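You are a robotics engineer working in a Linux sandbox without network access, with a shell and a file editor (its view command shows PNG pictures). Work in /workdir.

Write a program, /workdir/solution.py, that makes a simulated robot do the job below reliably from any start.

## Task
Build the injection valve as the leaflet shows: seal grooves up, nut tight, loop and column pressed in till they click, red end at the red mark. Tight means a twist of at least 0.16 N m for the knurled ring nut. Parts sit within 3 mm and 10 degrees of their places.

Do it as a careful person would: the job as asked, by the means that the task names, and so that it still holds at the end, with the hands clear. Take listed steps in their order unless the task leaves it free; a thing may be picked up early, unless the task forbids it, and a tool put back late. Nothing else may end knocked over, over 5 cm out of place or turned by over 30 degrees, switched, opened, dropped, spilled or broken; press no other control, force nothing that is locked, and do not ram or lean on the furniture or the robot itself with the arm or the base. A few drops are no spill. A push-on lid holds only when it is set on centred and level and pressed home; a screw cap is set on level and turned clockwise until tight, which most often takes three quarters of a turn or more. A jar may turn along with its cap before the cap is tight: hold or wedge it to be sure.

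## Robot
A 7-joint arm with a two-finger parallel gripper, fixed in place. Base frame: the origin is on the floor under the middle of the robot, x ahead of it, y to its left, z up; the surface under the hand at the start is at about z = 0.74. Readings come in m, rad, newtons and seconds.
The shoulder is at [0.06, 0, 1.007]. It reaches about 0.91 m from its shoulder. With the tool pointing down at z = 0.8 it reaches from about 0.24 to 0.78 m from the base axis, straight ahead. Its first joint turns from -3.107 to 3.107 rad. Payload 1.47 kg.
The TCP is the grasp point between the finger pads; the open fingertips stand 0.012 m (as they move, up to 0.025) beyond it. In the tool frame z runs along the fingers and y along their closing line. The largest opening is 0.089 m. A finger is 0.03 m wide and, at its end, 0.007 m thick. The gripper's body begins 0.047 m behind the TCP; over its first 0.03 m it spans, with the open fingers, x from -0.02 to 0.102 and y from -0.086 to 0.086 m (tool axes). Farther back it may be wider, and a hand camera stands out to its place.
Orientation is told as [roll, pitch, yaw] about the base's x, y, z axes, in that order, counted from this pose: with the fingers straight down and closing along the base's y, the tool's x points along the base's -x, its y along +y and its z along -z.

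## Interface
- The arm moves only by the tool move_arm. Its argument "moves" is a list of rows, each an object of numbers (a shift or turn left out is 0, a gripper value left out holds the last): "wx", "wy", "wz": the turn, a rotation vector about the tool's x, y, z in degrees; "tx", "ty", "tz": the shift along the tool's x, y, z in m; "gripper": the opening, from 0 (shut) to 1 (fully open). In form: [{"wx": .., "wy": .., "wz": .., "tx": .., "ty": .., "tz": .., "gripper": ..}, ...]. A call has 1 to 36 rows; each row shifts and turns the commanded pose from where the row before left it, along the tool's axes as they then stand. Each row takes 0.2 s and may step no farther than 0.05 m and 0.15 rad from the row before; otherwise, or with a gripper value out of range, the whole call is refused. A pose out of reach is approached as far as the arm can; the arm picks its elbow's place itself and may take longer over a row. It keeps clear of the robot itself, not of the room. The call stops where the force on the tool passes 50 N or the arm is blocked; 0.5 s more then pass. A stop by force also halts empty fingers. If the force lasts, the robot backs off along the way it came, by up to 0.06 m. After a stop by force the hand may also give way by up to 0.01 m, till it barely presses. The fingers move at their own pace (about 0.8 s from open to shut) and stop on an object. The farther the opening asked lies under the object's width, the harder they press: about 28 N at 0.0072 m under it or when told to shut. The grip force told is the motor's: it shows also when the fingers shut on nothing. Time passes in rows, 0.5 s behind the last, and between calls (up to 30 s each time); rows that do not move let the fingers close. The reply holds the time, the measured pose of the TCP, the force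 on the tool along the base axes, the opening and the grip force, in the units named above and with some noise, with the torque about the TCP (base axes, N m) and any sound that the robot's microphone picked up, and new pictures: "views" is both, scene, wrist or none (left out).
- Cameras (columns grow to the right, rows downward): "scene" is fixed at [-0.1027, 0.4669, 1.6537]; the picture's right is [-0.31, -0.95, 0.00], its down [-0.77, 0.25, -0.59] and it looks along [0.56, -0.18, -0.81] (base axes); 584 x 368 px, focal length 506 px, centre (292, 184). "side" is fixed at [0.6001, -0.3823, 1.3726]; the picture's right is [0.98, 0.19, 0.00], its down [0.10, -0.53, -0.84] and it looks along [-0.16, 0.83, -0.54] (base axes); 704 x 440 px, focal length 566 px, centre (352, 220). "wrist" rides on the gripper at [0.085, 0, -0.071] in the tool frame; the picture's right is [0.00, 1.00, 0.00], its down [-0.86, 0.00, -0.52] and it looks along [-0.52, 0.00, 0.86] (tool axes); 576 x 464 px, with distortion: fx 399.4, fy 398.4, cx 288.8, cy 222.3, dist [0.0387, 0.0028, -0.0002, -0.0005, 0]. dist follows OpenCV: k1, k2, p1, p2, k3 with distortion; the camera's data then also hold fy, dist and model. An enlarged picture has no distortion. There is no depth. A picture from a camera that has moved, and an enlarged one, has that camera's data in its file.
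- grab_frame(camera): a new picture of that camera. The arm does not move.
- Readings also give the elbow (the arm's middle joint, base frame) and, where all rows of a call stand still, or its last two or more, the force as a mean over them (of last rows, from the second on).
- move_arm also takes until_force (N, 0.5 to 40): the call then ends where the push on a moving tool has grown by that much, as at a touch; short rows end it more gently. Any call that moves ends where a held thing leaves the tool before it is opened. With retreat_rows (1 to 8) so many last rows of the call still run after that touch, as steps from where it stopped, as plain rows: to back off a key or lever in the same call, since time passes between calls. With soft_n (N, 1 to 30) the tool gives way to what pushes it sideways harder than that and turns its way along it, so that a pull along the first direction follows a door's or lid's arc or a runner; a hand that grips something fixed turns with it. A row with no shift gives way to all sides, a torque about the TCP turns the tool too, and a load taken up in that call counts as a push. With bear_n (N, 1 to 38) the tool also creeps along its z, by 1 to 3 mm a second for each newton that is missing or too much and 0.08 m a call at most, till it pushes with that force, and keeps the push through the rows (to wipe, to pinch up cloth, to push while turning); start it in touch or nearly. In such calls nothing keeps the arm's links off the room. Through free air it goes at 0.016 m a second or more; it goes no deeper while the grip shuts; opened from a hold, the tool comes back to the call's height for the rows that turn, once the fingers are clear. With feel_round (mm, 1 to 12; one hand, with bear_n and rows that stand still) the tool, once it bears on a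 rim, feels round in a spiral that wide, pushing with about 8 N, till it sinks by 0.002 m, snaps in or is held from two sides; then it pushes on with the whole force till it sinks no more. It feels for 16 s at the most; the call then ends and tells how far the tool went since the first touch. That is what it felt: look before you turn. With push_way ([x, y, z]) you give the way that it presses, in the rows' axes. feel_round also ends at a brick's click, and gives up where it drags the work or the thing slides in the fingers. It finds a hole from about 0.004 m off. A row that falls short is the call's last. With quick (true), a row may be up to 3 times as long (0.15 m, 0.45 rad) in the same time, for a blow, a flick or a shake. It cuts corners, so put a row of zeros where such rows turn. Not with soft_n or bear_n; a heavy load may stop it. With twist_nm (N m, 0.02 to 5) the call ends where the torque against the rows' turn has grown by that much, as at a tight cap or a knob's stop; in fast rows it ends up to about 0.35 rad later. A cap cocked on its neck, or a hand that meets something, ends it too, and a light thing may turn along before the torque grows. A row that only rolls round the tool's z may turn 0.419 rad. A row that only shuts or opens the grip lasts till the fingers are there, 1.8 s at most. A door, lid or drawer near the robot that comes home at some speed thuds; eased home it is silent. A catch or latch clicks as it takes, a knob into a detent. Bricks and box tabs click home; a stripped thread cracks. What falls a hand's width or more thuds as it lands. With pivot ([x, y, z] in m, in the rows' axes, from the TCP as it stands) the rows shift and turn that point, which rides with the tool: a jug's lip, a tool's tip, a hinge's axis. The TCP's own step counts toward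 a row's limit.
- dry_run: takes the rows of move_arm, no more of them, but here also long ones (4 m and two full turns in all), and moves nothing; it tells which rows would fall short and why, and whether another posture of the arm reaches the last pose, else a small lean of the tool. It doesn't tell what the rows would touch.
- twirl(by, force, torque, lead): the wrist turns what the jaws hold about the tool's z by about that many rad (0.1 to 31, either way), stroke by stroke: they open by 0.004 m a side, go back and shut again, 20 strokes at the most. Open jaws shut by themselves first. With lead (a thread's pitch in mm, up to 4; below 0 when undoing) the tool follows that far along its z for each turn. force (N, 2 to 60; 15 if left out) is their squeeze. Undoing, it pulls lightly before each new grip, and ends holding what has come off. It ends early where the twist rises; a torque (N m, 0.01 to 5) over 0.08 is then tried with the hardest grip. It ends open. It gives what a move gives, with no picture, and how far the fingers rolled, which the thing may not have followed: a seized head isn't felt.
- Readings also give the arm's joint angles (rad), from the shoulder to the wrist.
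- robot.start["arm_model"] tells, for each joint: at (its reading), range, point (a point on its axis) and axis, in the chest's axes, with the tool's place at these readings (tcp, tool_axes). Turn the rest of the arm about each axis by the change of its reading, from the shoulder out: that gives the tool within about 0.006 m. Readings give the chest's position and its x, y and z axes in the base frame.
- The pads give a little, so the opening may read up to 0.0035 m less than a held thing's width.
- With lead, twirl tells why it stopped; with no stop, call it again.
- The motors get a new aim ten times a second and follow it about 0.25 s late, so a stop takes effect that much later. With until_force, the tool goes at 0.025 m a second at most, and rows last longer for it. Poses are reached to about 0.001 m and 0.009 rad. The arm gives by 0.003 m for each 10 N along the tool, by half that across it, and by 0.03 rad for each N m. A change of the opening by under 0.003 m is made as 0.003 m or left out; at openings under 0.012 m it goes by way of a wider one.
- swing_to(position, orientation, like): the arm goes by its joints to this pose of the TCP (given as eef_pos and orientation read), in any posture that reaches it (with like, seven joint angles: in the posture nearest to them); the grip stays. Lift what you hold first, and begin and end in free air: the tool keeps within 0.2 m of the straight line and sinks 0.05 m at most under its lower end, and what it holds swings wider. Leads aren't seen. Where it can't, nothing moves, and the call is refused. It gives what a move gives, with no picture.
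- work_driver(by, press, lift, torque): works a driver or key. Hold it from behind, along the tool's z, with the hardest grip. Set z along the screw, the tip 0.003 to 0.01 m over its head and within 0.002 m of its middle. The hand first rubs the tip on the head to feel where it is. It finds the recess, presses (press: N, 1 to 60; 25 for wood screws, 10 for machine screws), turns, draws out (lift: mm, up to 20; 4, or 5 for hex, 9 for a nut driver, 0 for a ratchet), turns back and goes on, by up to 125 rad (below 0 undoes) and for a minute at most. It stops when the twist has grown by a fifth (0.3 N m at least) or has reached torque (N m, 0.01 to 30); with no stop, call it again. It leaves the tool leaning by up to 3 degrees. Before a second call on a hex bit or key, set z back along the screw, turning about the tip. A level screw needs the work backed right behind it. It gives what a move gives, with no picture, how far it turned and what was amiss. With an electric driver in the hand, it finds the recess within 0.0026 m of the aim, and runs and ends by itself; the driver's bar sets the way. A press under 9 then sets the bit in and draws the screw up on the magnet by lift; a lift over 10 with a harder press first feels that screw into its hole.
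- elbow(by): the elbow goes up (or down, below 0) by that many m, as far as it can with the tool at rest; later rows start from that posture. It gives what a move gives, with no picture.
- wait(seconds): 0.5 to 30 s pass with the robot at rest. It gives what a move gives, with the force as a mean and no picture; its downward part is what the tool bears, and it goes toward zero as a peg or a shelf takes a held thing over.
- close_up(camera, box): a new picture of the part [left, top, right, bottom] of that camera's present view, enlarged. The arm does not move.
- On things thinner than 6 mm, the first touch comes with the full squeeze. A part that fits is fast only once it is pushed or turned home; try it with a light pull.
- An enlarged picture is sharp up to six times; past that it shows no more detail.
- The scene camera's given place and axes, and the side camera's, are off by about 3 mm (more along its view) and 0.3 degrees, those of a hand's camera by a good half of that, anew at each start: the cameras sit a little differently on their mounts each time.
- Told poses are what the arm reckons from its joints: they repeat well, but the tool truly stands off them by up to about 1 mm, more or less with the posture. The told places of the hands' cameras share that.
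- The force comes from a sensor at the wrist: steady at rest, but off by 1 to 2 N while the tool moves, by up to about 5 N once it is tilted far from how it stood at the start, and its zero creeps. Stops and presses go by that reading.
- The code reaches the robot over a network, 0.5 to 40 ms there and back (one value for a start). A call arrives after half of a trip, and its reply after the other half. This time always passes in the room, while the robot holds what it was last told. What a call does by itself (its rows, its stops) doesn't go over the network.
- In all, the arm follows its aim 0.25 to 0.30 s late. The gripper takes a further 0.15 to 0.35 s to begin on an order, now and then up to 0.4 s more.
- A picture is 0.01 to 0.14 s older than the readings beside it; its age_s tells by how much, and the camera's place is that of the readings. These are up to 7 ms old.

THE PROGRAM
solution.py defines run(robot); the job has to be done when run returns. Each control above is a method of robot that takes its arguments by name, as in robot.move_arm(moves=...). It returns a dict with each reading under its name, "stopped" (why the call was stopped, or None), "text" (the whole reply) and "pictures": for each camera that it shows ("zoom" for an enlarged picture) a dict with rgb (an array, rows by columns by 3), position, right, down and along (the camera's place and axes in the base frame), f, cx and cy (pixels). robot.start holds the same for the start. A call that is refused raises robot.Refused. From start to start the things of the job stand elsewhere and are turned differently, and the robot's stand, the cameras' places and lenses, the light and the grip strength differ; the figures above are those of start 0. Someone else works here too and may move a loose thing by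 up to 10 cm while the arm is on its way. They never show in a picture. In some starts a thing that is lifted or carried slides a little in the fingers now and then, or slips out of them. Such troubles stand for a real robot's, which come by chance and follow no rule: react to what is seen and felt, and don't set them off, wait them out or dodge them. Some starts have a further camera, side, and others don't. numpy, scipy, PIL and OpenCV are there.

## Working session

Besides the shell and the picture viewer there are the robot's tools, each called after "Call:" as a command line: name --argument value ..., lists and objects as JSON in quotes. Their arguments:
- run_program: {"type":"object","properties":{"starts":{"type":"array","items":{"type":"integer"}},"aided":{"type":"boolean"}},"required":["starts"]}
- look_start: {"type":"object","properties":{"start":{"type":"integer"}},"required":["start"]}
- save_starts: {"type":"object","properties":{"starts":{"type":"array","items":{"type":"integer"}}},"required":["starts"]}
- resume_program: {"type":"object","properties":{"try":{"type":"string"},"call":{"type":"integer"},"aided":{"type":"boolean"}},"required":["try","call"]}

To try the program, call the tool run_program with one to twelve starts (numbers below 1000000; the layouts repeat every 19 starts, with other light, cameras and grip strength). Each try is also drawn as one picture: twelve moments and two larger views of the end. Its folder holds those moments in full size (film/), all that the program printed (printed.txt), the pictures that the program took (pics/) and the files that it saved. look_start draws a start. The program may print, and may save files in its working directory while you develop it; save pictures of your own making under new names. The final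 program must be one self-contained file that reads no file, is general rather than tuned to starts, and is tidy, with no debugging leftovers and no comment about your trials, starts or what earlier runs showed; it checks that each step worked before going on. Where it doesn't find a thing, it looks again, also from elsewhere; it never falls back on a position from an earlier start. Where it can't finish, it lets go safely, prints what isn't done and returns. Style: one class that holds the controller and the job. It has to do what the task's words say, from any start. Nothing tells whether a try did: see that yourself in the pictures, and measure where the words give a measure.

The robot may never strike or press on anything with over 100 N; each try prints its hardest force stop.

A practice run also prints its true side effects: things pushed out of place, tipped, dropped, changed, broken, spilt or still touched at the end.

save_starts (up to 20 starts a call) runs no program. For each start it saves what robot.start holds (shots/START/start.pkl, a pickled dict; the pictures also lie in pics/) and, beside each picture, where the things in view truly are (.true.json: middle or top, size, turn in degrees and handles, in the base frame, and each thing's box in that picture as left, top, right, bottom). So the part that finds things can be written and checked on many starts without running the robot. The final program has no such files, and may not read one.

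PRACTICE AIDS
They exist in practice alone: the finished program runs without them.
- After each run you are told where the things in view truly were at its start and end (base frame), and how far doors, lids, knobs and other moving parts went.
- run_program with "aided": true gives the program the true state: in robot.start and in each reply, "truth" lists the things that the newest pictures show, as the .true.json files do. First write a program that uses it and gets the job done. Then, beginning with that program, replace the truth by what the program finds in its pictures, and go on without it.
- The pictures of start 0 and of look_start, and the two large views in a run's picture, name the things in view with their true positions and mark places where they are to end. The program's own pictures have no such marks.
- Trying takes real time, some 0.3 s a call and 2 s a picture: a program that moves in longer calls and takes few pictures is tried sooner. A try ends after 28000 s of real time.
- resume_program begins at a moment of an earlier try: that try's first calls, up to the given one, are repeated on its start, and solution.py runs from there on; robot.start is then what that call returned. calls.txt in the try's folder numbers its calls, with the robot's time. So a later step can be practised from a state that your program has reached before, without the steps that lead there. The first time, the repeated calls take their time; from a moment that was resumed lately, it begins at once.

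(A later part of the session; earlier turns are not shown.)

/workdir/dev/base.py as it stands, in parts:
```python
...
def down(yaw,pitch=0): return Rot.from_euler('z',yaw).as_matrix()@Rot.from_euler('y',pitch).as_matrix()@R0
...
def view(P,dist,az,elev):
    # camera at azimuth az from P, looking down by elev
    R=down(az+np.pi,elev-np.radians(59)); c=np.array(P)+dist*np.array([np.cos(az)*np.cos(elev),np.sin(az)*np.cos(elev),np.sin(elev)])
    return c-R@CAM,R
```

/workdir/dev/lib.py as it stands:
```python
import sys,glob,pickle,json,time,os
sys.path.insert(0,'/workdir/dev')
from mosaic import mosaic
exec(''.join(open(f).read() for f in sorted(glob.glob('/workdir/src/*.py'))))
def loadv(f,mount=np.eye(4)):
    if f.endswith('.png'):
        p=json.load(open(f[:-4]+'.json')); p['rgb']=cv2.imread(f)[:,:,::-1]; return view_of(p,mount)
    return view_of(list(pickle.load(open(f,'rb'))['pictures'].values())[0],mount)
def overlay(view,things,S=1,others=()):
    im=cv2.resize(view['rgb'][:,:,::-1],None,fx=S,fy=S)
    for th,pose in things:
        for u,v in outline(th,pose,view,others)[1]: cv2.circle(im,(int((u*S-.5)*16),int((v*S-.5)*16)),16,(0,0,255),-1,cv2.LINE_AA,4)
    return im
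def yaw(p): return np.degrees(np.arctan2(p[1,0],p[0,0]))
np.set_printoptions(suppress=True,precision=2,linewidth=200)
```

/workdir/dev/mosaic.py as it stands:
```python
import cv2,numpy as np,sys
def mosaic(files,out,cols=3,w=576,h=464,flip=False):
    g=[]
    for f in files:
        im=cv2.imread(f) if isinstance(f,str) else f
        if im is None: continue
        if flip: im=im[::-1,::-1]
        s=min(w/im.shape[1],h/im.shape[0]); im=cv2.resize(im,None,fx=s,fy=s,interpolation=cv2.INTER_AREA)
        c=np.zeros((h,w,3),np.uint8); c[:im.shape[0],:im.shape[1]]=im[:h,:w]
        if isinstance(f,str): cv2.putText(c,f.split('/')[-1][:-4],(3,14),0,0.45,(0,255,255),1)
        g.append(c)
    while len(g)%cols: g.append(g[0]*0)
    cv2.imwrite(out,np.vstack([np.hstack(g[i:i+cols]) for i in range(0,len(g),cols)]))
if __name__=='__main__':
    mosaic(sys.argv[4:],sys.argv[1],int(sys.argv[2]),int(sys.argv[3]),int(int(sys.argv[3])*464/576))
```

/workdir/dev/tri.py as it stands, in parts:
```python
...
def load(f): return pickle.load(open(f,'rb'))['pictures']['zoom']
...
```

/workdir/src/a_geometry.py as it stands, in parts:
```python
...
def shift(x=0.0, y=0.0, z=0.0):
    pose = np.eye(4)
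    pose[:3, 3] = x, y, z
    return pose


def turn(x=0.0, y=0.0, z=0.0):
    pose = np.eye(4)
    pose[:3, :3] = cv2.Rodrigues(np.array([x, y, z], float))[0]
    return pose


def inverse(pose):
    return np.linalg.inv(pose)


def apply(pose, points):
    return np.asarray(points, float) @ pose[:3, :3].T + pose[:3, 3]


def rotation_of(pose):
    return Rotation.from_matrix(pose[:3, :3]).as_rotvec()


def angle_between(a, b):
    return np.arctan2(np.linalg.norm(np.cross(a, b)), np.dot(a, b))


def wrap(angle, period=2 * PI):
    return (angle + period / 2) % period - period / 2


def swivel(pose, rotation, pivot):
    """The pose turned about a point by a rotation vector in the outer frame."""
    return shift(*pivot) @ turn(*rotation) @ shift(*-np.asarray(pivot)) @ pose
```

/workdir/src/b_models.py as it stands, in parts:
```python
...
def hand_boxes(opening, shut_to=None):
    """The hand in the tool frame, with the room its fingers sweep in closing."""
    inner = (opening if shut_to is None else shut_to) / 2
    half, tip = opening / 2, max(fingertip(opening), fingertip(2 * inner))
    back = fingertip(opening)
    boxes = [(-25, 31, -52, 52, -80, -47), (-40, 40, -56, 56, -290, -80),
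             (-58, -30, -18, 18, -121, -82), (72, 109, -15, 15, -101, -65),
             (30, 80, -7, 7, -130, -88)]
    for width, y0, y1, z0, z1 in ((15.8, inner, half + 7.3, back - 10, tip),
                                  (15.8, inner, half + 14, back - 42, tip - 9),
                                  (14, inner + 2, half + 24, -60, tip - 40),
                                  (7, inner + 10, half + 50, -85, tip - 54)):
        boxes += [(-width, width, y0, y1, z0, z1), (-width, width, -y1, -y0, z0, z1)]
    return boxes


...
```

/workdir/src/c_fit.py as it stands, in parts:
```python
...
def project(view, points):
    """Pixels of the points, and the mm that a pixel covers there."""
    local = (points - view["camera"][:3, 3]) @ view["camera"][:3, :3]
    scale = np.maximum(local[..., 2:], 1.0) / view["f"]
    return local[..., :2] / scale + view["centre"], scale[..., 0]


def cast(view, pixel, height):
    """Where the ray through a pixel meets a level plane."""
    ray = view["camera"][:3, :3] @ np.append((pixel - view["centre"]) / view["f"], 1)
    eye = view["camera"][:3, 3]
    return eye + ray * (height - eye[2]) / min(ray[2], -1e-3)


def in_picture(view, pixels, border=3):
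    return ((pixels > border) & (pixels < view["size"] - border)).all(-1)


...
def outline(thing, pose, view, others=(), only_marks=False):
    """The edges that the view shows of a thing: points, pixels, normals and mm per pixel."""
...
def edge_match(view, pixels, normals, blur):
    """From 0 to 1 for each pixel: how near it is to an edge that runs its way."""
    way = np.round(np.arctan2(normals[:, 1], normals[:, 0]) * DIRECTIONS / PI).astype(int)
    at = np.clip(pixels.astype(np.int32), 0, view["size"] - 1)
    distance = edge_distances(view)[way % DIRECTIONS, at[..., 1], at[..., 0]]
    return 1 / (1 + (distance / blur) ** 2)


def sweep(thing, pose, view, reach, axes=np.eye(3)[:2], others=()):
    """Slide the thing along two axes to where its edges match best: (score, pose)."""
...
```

View /workdir/m.png

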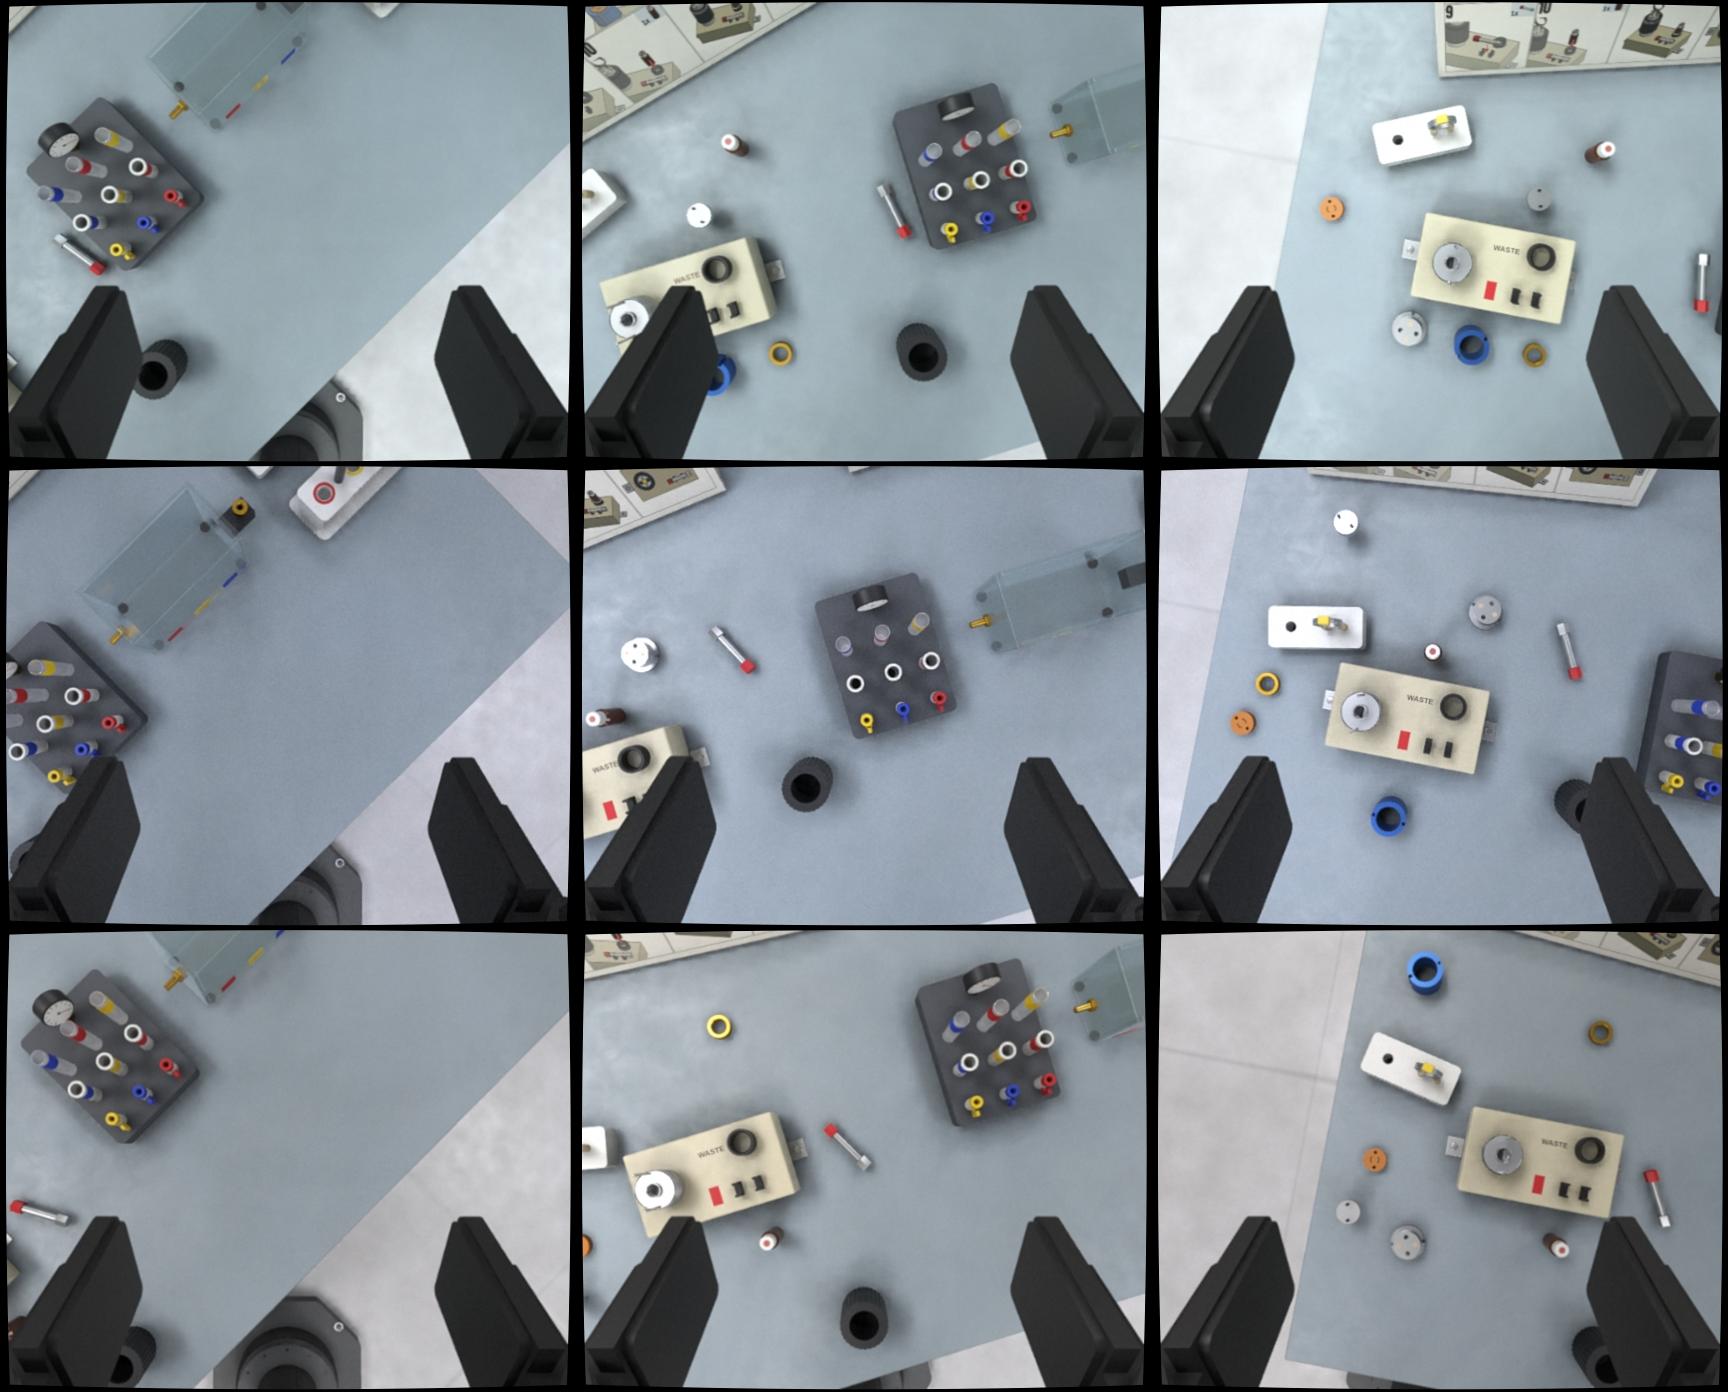

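```bash
cd /workdir && cat runs/010_start0/solution.py | tail -30; cat runs/010_start0/printed.txt | head -30; python3 - <<'E'
import sys; sys.path.insert(0,'dev')
from lib import *
mosaic([f'runs/009_start{s}/hand{i}_zoom.png' for s in (38,41) for i in range(3)],'m.png',3,480,386)
import json
for s in range(19):
    T=json.load(open(glob.glob(f'shots/{s}/pics/*scene.true.json')[0]))
    if s==0: print(type(T), T[0] if isinstance(T,list) else list(T)[:5])
E
```

```text
            pq,Rq,J=s.fk(q); e=np.r_[p-pq,0.3*Rot.from_matrix(R@Rq.T).as_rotvec()]; J=J*np.array([1,1,1,.3,.3,.3])[:,None]; J[:,2]=0
            if np.linalg.norm(e)<1e-4: 
                q[6]=(q[6]+np.pi)%(2*np.pi)-np.pi
                return q if np.all(q>s.rng[:,0]+0.03) and np.all(q<s.rng[:,1]-0.03) else None
            dq=J.T@np.linalg.solve(J@J.T+1e-4*np.eye(6),e); q=q+dq*min(1,0.4/np.abs(dq).max()); q[3]=max(q[3],0.45)
        return None
def swing(a,k,p,R):
    q=k.ik(np.array(p),R)
    if q is None: print('no ik',p); return False
    try: a.last=a.r.swing_to(position=[float(x) for x in p],orientation=[float(x) for x in Rot.from_matrix(R@R0.T).as_euler('xyz')],like=[float(x) for x in q])
    except a.r.Refused as e: print('refused',e); return False
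    a.p=np.array(p,float);a.R=R
    print('swing',np.round(p,4),a.last['t'],np.round((np.array(a.last['eef_pos'])-p)*1000,1),np.round(Rot.from_matrix(rmat(a.last['orientation'])@R.T).as_rotvec(),3),np.round(q,2),a.last['joint angles'],a.last['stopped'])
    return True
def view(P,dist,az,elev):
    # camera at azimuth az from P, looking down by elev
    R=down(az+np.pi,elev-np.radians(59)); c=np.array(P)+dist*np.array([np.cos(az)*np.cos(elev),np.sin(az)*np.cos(elev),np.sin(elev)])
    return c-R@CAM,R
def run(robot):
    a=Arm(robot); k=Kin(robot.start); pic=robot.start['pictures']['side']
    p=np.array([0.5,0.25,0.98]); v=p+[0,0,0.08]-pic['position']; v/=np.linalg.norm(v); r=np.cross(v,[0,0,1]); r/=np.linalg.norm(r); z=np.cross(v,r)
    for i,(x,g) in enumerate([(r,0.33),(-v,0.33),(-v,0.8),(-v,0.1)]):
        R=np.c_[x,np.cross(z,x),z]; swing(a,k,p,R); rep=robot.move_arm(moves=[{'gripper':g}]); uv,_=proj(pic,p-0.09*z)
        q=robot.close_up(camera='side',box=[int(uv[0]-170),max(0,int(uv[1]-130)),int(uv[0]+170),int(uv[1]+120)])['pictures']['zoom']
        U,V=np.meshgrid(np.arange(-150,150,.5),np.arange(-230,40,.5)); P=np.array(rep['eef_pos'])+U[...,None]*r/1000+V[...,None]*z/1000-q['position']
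        d=P@q['along']; im=cv2.remap(q['rgb'][:,:,::-1].copy(),(P@q['right']/d*q['f']+q['cx']).astype('f'),(P@q['down']/d*q['f']+q['cy']).astype('f'),1)
        im=(255*(im/255)**.6).astype('uint8')
        for u in range(-140,150,20): cv2.line(im,(2*u+300,0),(2*u+300,540),(0,0,255) if u==0 else (0,160,0),1); cv2.putText(im,str(u),(2*u+302,535),0,.35,(0,0,255))
        for w in range(-220,40,20): cv2.line(im,(0,2*w+460),(600,2*w+460),(0,0,255) if w==0 else (0,160,0),1); cv2.putText(im,str(w),(2,2*w+458),0,.35,(0,0,255))
        cv2.imwrite(f'h{i}.png',im)
swing [0.5  0.25 0.98] 4.2 [-0.5  0.   0. ] [-0.002  0.002 -0.   ] [ 0.7   0.29  0.    1.66 -0.39  1.46  0.63] [0.702, 0.288, -0.007, 1.655, -0.387, 1.457, 0.634] None
swing [0.5  0.25 0.98] 8.8 [ 0.  -0.3  0.2] [-0.002 -0.002 -0.002] [ 0.7   0.29  0.    1.66 -0.39  1.46  2.2 ] [0.742, 0.286, -0.054, 1.656, -0.379, 1.452, 2.199] None
swing [0.5  0.25 0.98] 10.4 [ 0.1 -0.1  0.3] [-0.002 -0.002 -0.001] [ 0.7   0.29  0.    1.66 -0.39  1.46  2.2 ] [0.742, 0.286, -0.052, 1.655, -0.379, 1.452, 2.197] None
swing [0.5  0.25 0.98] 13.2 [ 0.1 -0.1  0.3] [-0.002 -0.002 -0.001] [ 0.7   0.29  0.    1.66 -0.39  1.46  2.2 ] [0.742, 0.286, -0.052, 1.655, -0.379, 1.452, 2.197] None
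<class 'dict'> ['time_s', 'things'][ WARN:0@0.400] global loadsave.cpp:275 findDecoder imread_('runs/009_start41/hand0_zoom.png'): can't open/read file: check file path/integrity
[ WARN:0@0.400] global loadsave.cpp:275 findDecoder imread_('runs/009_start41/hand1_zoom.png'): can't open/read file: check file path/integrity
[ WARN:0@0.400] global loadsave.cpp:275 findDecoder imread_('runs/009_start41/hand2_zoom.png'): can't open/read file: check file path/integrity
```

View /workdir/m.png

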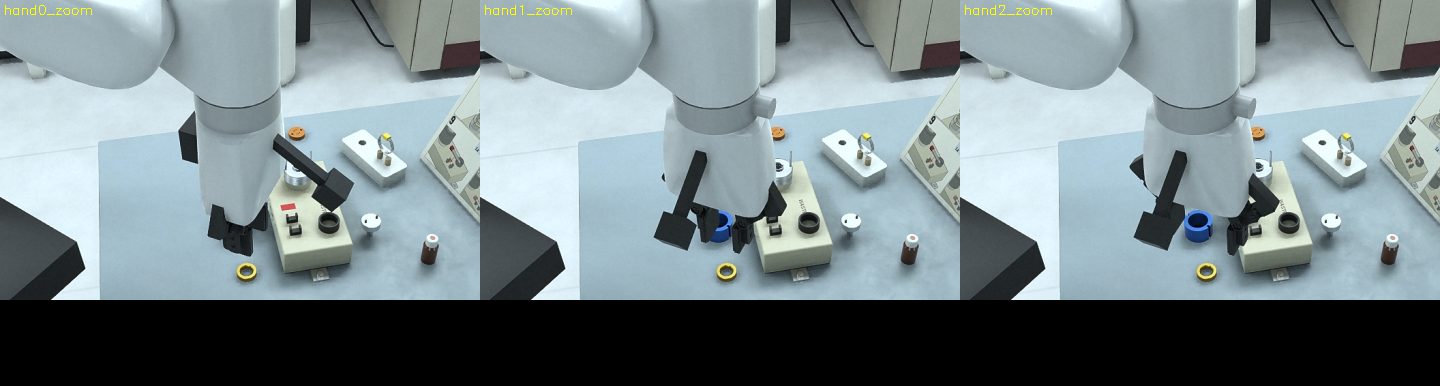

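```bash
cd /workdir && python3 dev/mosaic.py m.png 2 640 runs/010_start0/h1.png runs/010_start0/h2.png
```

```text
(no output)
```

View /workdir/m.png

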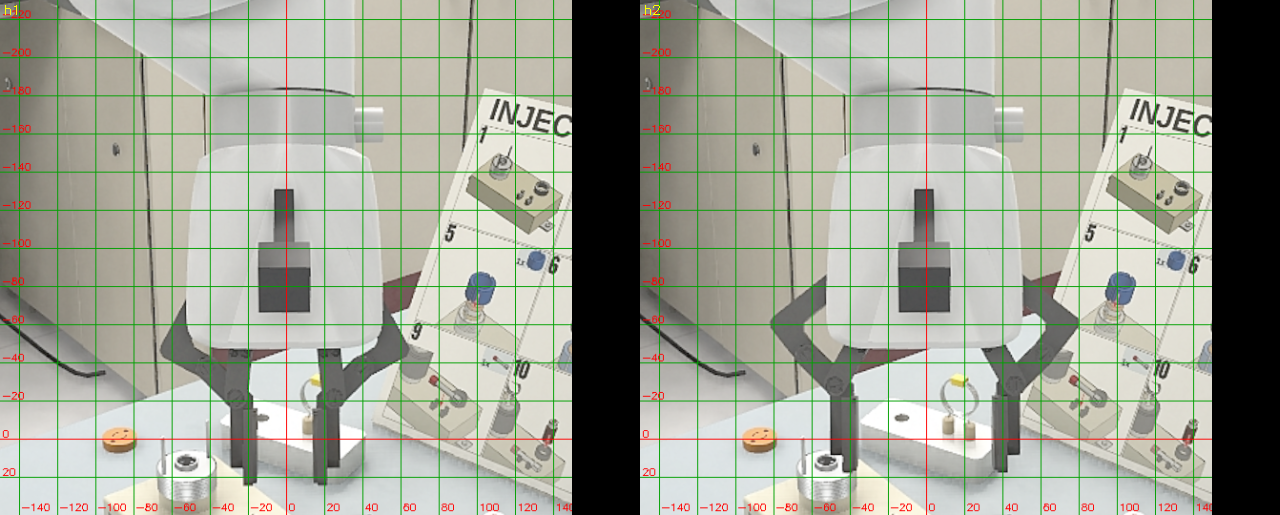

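```bash
cd /workdir && python3 - <<'E'
s=open('src/b_models.py').read()
s=s.replace("""                                  (7, inner + 10, half + 50, -85, tip - 54)):""","""                                  (7, inner + 10, half + 37, -70, tip - 54),
                                  (7, inner + 10, half + 50, -85, tip - 61)):""")
open('src/b_models.py','w').write(s)
E
cat > src/e_arm.py <<'E'
# ---------------------------------------------------------------- the arm

LEVEL_TOOL = np.diag([-1.0, 1.0, -1.0, 1.0])
CAMERA = np.array([85.0, 0.0, -71.0])
CAMERA_SLANT = np.radians(31.2)
BENT_ELBOW = 0.68


def tool_pose(reading):
    pose = shift(*1000 * np.asarray(reading["eef_pos"]))
    pose[:3, :3] = Rotation.from_euler("xyz", reading["orientation"]).as_matrix()
    return pose @ LEVEL_TOOL


def arm_of(start):
    told, chest = start["arm_model"], np.eye(4)
    chest[:3, :3] = np.transpose(start["chest axes"])
    chest[:3, 3] = 1000 * np.asarray(start["chest position"])
    axes = np.asarray(told["axis"]) @ chest[:3, :3].T
    return dict(at=np.array(start["joint angles"]), range=np.array(told["range"]),
                points=apply(chest, 1000 * np.asarray(told["point"])), tool=tool_pose(start),
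                axes=axes / np.linalg.norm(axes, axis=1)[:, None])


def forward(arm, joints):
    """The tool's pose at these joint angles, and its Jacobian."""
    rotation, origin, points, axes = np.eye(3), np.zeros(3), [], []
    for point, axis, angle in zip(arm["points"], arm["axes"], joints - arm["at"]):
        points.append(rotation @ point + origin)
        axes.append(rotation @ axis)
        rotation = rotation @ cv2.Rodrigues(axis * angle)[0]
        origin = points[-1] - rotation @ point
    pose = shift(*origin)
    pose[:3, :3] = rotation
    pose = pose @ arm["tool"]
    return pose, np.vstack([np.cross(axes, pose[:3, 3] - points).T, np.transpose(axes)])


def posture(arm, pose, spare=0.12):
    """Joint angles that reach the pose with the elbow up and room to spare, or None."""
    shoulder = arm["points"][1]
    if np.linalg.norm(apply(pose, [0, 0, -247]) - shoulder) > 730:
        return None
    joints = np.array([np.arctan2(*(pose[:3, 3] - shoulder)[1::-1]), 0.4, 0, 1.4, 0, 1.34, 0])
    across = forward(arm, joints)[0][:3, :3].T @ pose[:3, 0]
    joints[6] = np.arctan2(across[1], across[0])
    weights = np.repeat([0.001, 0.3], 3)
    for _ in range(20):
        reached, jacobian = forward(arm, joints)
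        error = weights * np.r_[pose[:3, 3] - reached[:3, 3], rotation_of(pose @ inverse(reached))]
        if np.linalg.norm(error) < 3e-4:
            joints[6] = wrap(joints[6])
            inside = (joints > arm["range"][:, 0] + spare) & (joints < arm["range"][:, 1] - spare)
            return joints if inside.all() and joints[3] > BENT_ELBOW else None
        jacobian = jacobian * weights[:, None] * [1, 1, 0, 1, 1, 1, 1]
        step = jacobian.T @ np.linalg.solve(jacobian @ jacobian.T + 1e-4 * np.eye(6), error)
        joints += step * min(1, 0.4 / abs(step).max())
        joints[3] = max(joints[3], 0.5)
    return None


def between(start, end, pitch, angle=0.135, roll=None):
    """Poses from the start (left out) to the end.  With `roll`, the tool gets there by
    turning about that far round its own z, even if the other way round is shorter."""
    axis = np.cross(start[:3, 2], end[:3, 2])
    lean = axis * angle_between(start[:3, 2], end[:3, 2]) / max(np.linalg.norm(axis), 1e-12)
    across = (turn(*lean) @ start)[:3, :3].T @ end[:3, 0]
    twist = np.arctan2(across[1], across[0])
    if roll is not None:
        twist = roll + wrap(twist - roll)
    way = end[:3, 3] - start[:3, 3]
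    count = 1 + int(max(np.linalg.norm(way) / pitch, np.hypot(np.linalg.norm(lean), twist) / angle))
    return [shift(*k * way) @ swivel(start, k * lean, start[:3, 3]) @ turn(z=k * twist)
            for k in np.arange(1, count + 1) / count]


def rows_through(start, poses):
    rows = []
    for before, pose in zip([start, *poses], poses):
        step = inverse(before) @ pose
        numbers = np.r_[step[:3, 3] / 1000, np.degrees(rotation_of(step))]
        rows.append(dict(zip(("tx", "ty", "tz", "wx", "wy", "wz"), numbers.tolist())))
    return rows


def station(point, distance, bearing, elevation):
    """The tool pose whose camera looks at a point from that bearing, so steeply down."""
    pose = turn(z=bearing + PI) @ turn(y=elevation + CAMERA_SLANT - PI / 2) @ LEVEL_TOOL
    eye = point + distance * np.r_[np.cos(elevation) * np.array([np.cos(bearing), np.sin(bearing)]),
                                   np.sin(elevation)]
    return shift(*eye) @ pose @ shift(*-CAMERA)


E
python3 - <<'E'
import sys; sys.path.insert(0,'/workdir/dev')
from lib import *
st=pickle.load(open('/workdir/shots/0/start.pkl','rb')); arm=arm_of(st)
t=time.time()
for tilt in (0,10,20,30,40,50):
    out=[]
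    for z in (765,790,850,900):
        r=400
        while posture(arm,shift(60+r,0,z)@turn(z=PI)@turn(y=np.radians(tilt))@LEVEL_TOOL) is not None: r+=5
        out.append(r)
    print(tilt,out)
print(time.time()-t)
print(posture(arm,shift(393,469,850)@turn(z=PI+.8)@LEVEL_TOOL),posture(arm,shift(393,469,850)@turn(z=PI+1.8)@LEVEL_TOOL))
for s in range(19):
    T={}
    for f in glob.glob(f'/workdir/shots/{s}/pics/*.true.json'):
        for x in json.load(open(f))['things']: T[x['name']]=x
    if s==0: print(list(T))
    b=[k for k in T if 'base' in k or 'valve' in k]
    print(s,[(k,T[k].get('centre'),T[k].get('yaw')) for k in b])
E
```

```text
0 [720, 720, 715, 705]
10 [765, 765, 760, 750]
20 [800, 800, 800, 795]
30 [830, 835, 835, 830]
40 [855, 855, 860, 860]
50 [865, 870, 880, 400]
2.6541314125061035
[0.95 0.47 0.   1.75 0.   0.92 0.15] [ 0.95  0.47  0.    1.75 -0.    0.92 -0.85]
['thrust bearing', 'rotor shaft', 'rotor seal', 'stator ring', 'stator', 'waste vial', 'knurled ring nut', 'sample loop', 'trap column', 'yellow stopcock', 'blue stopcock', 'blue sorbent cartridge']
0 []
1 []
2 []
3 [('valve parts stand', [0.67, 0.3, 0.752], -80.0)]
4 [('valve parts stand', [0.435, 0.615, 0.752], -58.0)]
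5 []
6 []
7 [('valve parts stand', [0.353, 0.664, 0.752], -24.0)]
8 [('valve parts stand', [0.732, 0.282, 0.752], -69.0)]
9 []
10 []
11 [('valve parts stand', [0.362, 0.25, 0.752], -3.0)]
12 []
13 [('valve parts stand', [0.405, 0.583, 0.752], -33.0)]
14 []
15 [('valve parts stand', [0.38, 0.301, 0.752], -28.0)]
16 []
17 []
18 []
```

```bash
cd /workdir && python3 - <<'E'
import sys; sys.path.insert(0,'/workdir/dev')
from lib import *
pts={'thrust bearing':(12,0,8),'rotor seal':(0,11,8),'stator ring':(18,0,26),'knurled ring nut':(22,0,50),'rotor shaft':(0,8,32),'stator':(0,0,22),'sample loop':(0,0,78.5),'waste vial':(6,0,48),'trap column':(-29,0,14)}
res={k:[] for k in pts}; tiles={k:[] for k in pts}
for s in range(38,48):
    T=json.load(open(f'runs/009_start{s}/truth.json'))
    for i in range(3):
        v=loadv(f'runs/009_start{s}/v{i}.pkl'); tab=np.median(v['rgb'][20:280,20:-20].reshape(-1,3),0)
        if i==1: print(s,tab,end=';')
        for k,p in pts.items():
            if k not in T: continue
            c=np.array(T[k]['centre'])*1000; P=apply(shift(c[0],c[1],740)@turn(z=np.radians(T[k]['yaw'])),p)
            px,_=project(v,P)
            if in_picture(v,px,30) and (px[1]<280 or 140<px[0]<430):
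                u,w=px.astype(int); tiles[k].append(v['rgb'][w-28:w+28,u-28:u+28,::-1])
print()
cv2.imwrite('m.png',cv2.resize(np.vstack([np.hstack((t+[t[0]*0]*20)[:18]) for t in tiles.values()]),None,fx=1.7,fy=1.7))
print([tuple(np.median(cv2.imread(f'shots/{s}/pics/000_wrist.png')[20:200,150:400].reshape(-1,3),0).astype(int).tolist()[::-1]) for s in range(38)])
E
```

```text
38 [150. 166. 172.];39 [188. 192. 191.];40 [148. 160. 175.];41 [175. 189. 195.];42 [151. 160. 166.];43 [140. 146. 146.];44 [181. 194. 192.];45 [148. 167. 176.];46 [150. 158. 158.];47 [185. 195. 196.];
[(195, 207, 211), (122, 143, 156), (165, 177, 184), (159, 166, 164), (139, 145, 141), (142, 144, 141), (151, 163, 170), (193, 201, 200), (151, 163, 171), (140, 153, 155), (132, 141, 143), (166, 182, 187), (149, 171, 182), (145, 158, 164), (128, 148, 157), (152, 158, 162), (185, 190, 194), (164, 177, 179), (132, 149, 162), (149, 168, 185), (171, 177, 174), (162, 185, 198), (127, 136, 143), (125, 133, 135), (133, 143, 145), (144, 146, 137), (154, 168, 182), (151, 169, 171), (137, 146, 153), (143, 154, 158), (159, 178, 190), (175, 165, 154), (142, 149, 154), (169, 181, 182), (150, 162, 162), (190, 202, 202), (143, 157, 165), (157, 161, 166)]
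```

View /workdir/m.png

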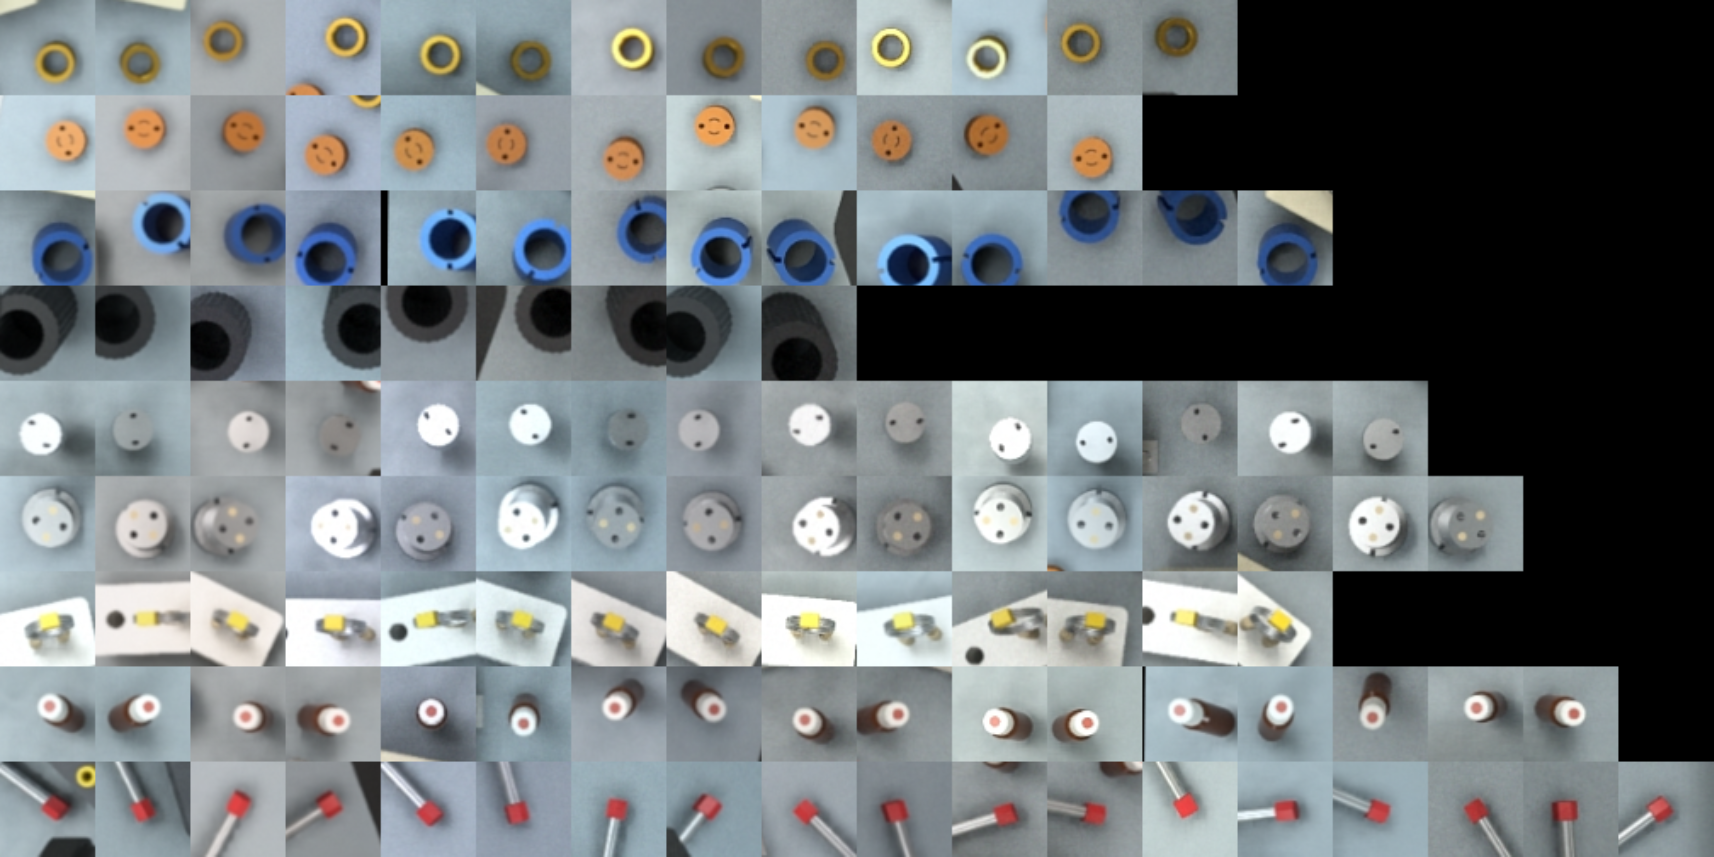

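```bash
cd /workdir && cat > src/d_find.py <<'E'
# ---------------------------------------------------------------- spotting things by colour

# For each thing: a colour that it bears, that patch's middle on the thing, its area in mm^2.
KEYS = dict(
    base=("red", (51.2, -26, 45), 130, 480), stand=("yellow", (26, 0, 78), 40, 330),
    bearing=("yellow", (0, 0, 5), 150, 900), rotor=("dot", (9.5, 0, 35), 3, 60),
    seal=("orange", (0, 0, 5), 150, 1100), ring=("blue", (0, 0, 15), 400, 2600),
    stator=("dot", (10, 0, 22), 3, 60), nut=("black", (0, 0, 50), 250, 1500),
    loop=("yellow", (0, 0, 60), 30, 330), column=("red", (0, 0, -29), 100, 480),
    vial=("brown", (0, 0, 20), 60, 1200))


def colour_masks(view):
    if "masks" not in view:
        smooth = cv2.GaussianBlur(view["rgb"].astype(np.float32) / 255, (0, 0), 0.6)
        hue, richness, light = cv2.split(cv2.cvtColor(smooth, cv2.COLOR_RGB2HSV))
        around = cv2.morphologyEx(light, cv2.MORPH_CLOSE, np.ones((9, 9)))
        level, hue = np.median(light), wrap(hue, 360)
        view["masks"] = dict(
            red=(abs(hue + 2) < 14) & (richness > 0.48) & (light > 0.55 * level),
            orange=(abs(hue - 24) < 12) & (richness > 0.33) & (light > 0.5 * level),
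            yellow=(abs(hue - 50) < 18) & (richness > 0.36) & (light > 0.3 * level),
            blue=(abs(hue + 143) < 20) & (richness > 0.42),
            brown=(abs(hue - 8) < 28) & (richness > 0.3) & (light < 0.75 * level),
            black=light < 0.16 * level, dark=light < 0.6 * level,
            dot=(light < 0.72 * around) & (around > 0.55 * level) & (richness < 0.35))
    return view["masks"]


def patches(view, colour, height, least, most):
    """Where patches of a colour and of a fitting size lie, taken to be at that height."""
    mask = colour_masks(view)[colour].astype(np.uint8)
    _, _, stats, middles = cv2.connectedComponentsWithStats(mask)
    found = []
    for (left, top, width, tall, area), middle in zip(stats[1:], middles[1:]):
        point = cast(view, middle + 0.5, height)
        scale = project(view, point)[1]
        if least < area * scale ** 2 < most and max(width, tall) * scale < 2.2 * most ** 0.5:
            found.append(point)
    return found


def wheel(thing, pose, view, pivot, angles, blur):
    """Turn the thing about the upright through a pivot to where its edges match best."""
    points, _, normals, scale = outline(thing, pose, view)
    if len(points) < 15:
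        return pose
    pixels = np.stack([project(view, apply(swivel(np.eye(4), a * UP, pivot), points))[0]
                       for a in angles])
    turned = (normals @ [1, 1j]) * np.exp(-1j * np.asarray(angles))[:, None]
    scores = edge_match(view, pixels, np.stack([turned.real, turned.imag], -1), blur / scale)
    scores = (scores * in_picture(view, pixels)).sum(1)
    return swivel(pose, angles[scores.argmax()] * UP, pivot)


def guesses(name, rest, view, allowed):
    """(score, pose) wherever the view suggests the thing, resting in that way."""
    thing, (colour, key, least, most) = MODELS[name], KEYS[name]
    key, found = apply(rest, key), []
    for point in filter(allowed, patches(view, colour, key[2], least, most)):
        pose = shift(*point - key) @ rest
        if len(thing["marks"]) or name in ("base", "stand") or abs(rest[2, 2]) < 0.9:
            pose = wheel(thing, pose, view, point, np.arange(0, 2 * PI, 0.05), 2.0)
        score, pose = sweep(thing, pose, view, 10 if most > 500 else 3)
        found.append((score, pose))
    return found


E
sed -i 's/np.arctan2(normals\[:, 1\], normals\[:, 0\])/np.arctan2(normals[..., 1], normals[..., 0])/' src/c_fit.py
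cat > dev/t2.py <<'E'
from lib import *
N={'bearing':'thrust bearing','seal':'rotor seal','ring':'stator ring','nut':'knurled ring nut','rotor':'rotor shaft','stator':'stator','stand':'sample loop','vial':'waste vial','column':'trap column','base':None}
t=time.time()
for n,k in N.items():
    print('\n',n,end=': ')
    for s in range(38,48):
        T=json.load(open(f'runs/009_start{s}/truth.json')); tr=[];fa=[];cnt=0
        for i in range(3):
            v=loadv(f'runs/009_start{s}/v{i}.pkl')
            rest=shift(z=747)@turn(y=PI/2)@turn(z=PI/2) if n=='column' else shift(z=740)
            for sc,p in guesses(n,rest,v,lambda p:250<np.hypot(p[0]-60,p[1])<900):
                cnt+=1
                q=apply(p,(26,0,0)) if n=='stand' else p[:3,3]
                ok=(np.linalg.norm(q[:2]-1000*np.array(T[k]['centre'][:2]))<5) if k in T else (sc>.5)
                (tr if ok else fa).append(sc)
                if n=='base' and ok: print(p[:2,3].round(),round(yaw(p)),end='')
        print(f'{max(tr+[0]):.2f}/{max(fa+[0]):.2f}({cnt})',end=' ')
print(time.time()-t)
E
python3 dev/t2.py
```

```text
 bearing: 0.80/0.40(8) 0.82/0.38(3) 0.82/0.41(9) 0.81/0.38(4) 0.80/0.37(9) 0.86/0.38(9) 0.80/0.40(7) 0.00/0.50(7) 0.87/0.36(7) 0.00/0.84(6) 
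 seal: 0.82/0.00(1) 0.85/0.00(2) 0.87/0.00(1) 0.85/0.00(2) 0.88/0.00(2) 0.86/0.40(3) 0.85/0.00(1) 0.86/0.00(1) 0.88/0.34(5) 0.82/0.77(3) 
 ring: 0.70/0.00(2) 0.68/0.00(2) 0.72/0.22(2) 0.65/0.00(2) 0.75/0.00(1) 0.78/0.00(1) 0.69/0.00(2) 0.75/0.00(2) 0.77/0.00(2) 0.71/0.17(2) 
 nut: 0.82/0.18(5) 0.00/0.18(1) 0.81/0.24(4) 0.87/0.20(3) 0.86/0.19(4) 0.81/0.18(3) 0.00/0.89(6) 0.90/0.00(2) 0.83/0.20(2) 0.00/0.16(2) 
 rotor: 0.77/0.43(104) 0.83/0.60(120) 0.73/0.48(69) 0.85/0.57(178) 0.81/0.56(68) 0.75/0.72(158) 0.71/0.57(126) 0.89/0.56(69) 0.76/0.52(140) 0.80/0.55(124) 
 stator: 0.62/0.34(96) 0.61/0.35(118) 0.66/0.35(68) 0.67/0.42(174) 0.63/0.34(64) 0.67/0.61(157) 0.63/0.44(122) 0.56/0.43(67) 0.66/0.32(136) 0.64/0.36(121) 
 stand: 0.86/0.33(10) 0.86/0.28(7) 0.64/0.45(11) 0.80/0.27(6) 0.78/0.34(10) 0.00/0.82(12) 0.74/0.36(11) 0.76/0.31(12) 0.74/0.24(6) 0.91/0.28(6) 
 vial: 0.73/0.59(7) 0.65/0.00(1) 0.68/0.55(6) 0.00/0.48(2) 0.30/0.52(7) 0.71/0.50(4) 0.75/0.56(6) 0.74/0.56(4) 0.74/0.52(6) 0.74/0.47(6) 
 column: 0.58/0.37(7) 0.61/0.55(4) 0.57/0.34(7) 0.52/0.27(5) 0.60/0.47(9) 0.59/0.30(8) 0.58/0.39(5) 0.56/0.37(6) 0.58/0.29(6) 0.60/0.32(7) 
 base: [393. 470.] -450.60/0.20(6) [561. 306.] -910.59/0.15(4) [321. 541.] -45[320. 540.] -450.63/0.25(7) [560. 206.] -910.60/0.31(2) [461. 472.] -45[459. 471.] -450.66/0.25(8) [428. 432.] -450.56/0.49(6) [392. 471.] -450.63/0.21(4) [356. 506.] -450.64/0.27(6) [561. 206.] -910.63/0.32(4) [558. 208.] -910.66/0.32(4) 42.733747482299805
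```

```bash
cd /workdir && python3 - <<'E'
import sys; sys.path.insert(0,'/workdir/dev')
from lib import *
ims=[]
for s,k in ((39,'knurled ring nut'),(47,'knurled ring nut'),(41,'waste vial'),(42,'waste vial'),(45,'thrust bearing'),(47,'thrust bearing'),(44,'knurled ring nut'),(43,'sample loop')):
    T=json.load(open(f'runs/009_start{s}/truth.json')); print(s,k,T.get(k,{}).get('centre'))
    T0={}
    for f in glob.glob(f'/workdir/shots/{s-38}/pics/*.true.json'):
        for x in json.load(open(f))['things']: T0[x['name']]=x
    print('   layout',T0[k]['centre'])
    for i in range(3):
        v=loadv(f'runs/009_start{s}/v{i}.pkl'); px,_=project(v,1000*np.array(T[k]['centre']))
        if in_picture(v,px,0):
            im=cv2.getRectSubPix(v['rgb'],(140,140),tuple(px))[:,:,::-1].copy(); cv2.putText(im,f'{s} {i}',(2,12),0,.45,(0,255,255)); ims.append(im)
mosaic(ims,'m.png',6,240,240)
E
```

```text
39 knurled ring nut [0.362, 0.104, 0.765]
   layout [0.362, 0.104, 0.765]
47 knurled ring nut [0.382, -0.05, 0.765]
   layout [0.382, -0.05, 0.765]
41 waste vial [0.563, 0.012, 0.764]
   layout [0.563, 0.012, 0.764]
42 waste vial [0.461, 0.338, 0.764]
   layout [0.461, 0.338, 0.764]
45 thrust bearing [0.165, 0.41, 0.744]
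   layout [0.165, 0.41, 0.744]
47 thrust bearing [0.4, 0.104, 0.744]
   layout [0.4, 0.104, 0.744]
44 knurled ring nut [0.387, 0.204, 0.765]
   layout [0.387, 0.204, 0.765]
43 sample loop [0.438, 0.569, 0.788]
   layout [0.438, 0.569, 0.788]
```

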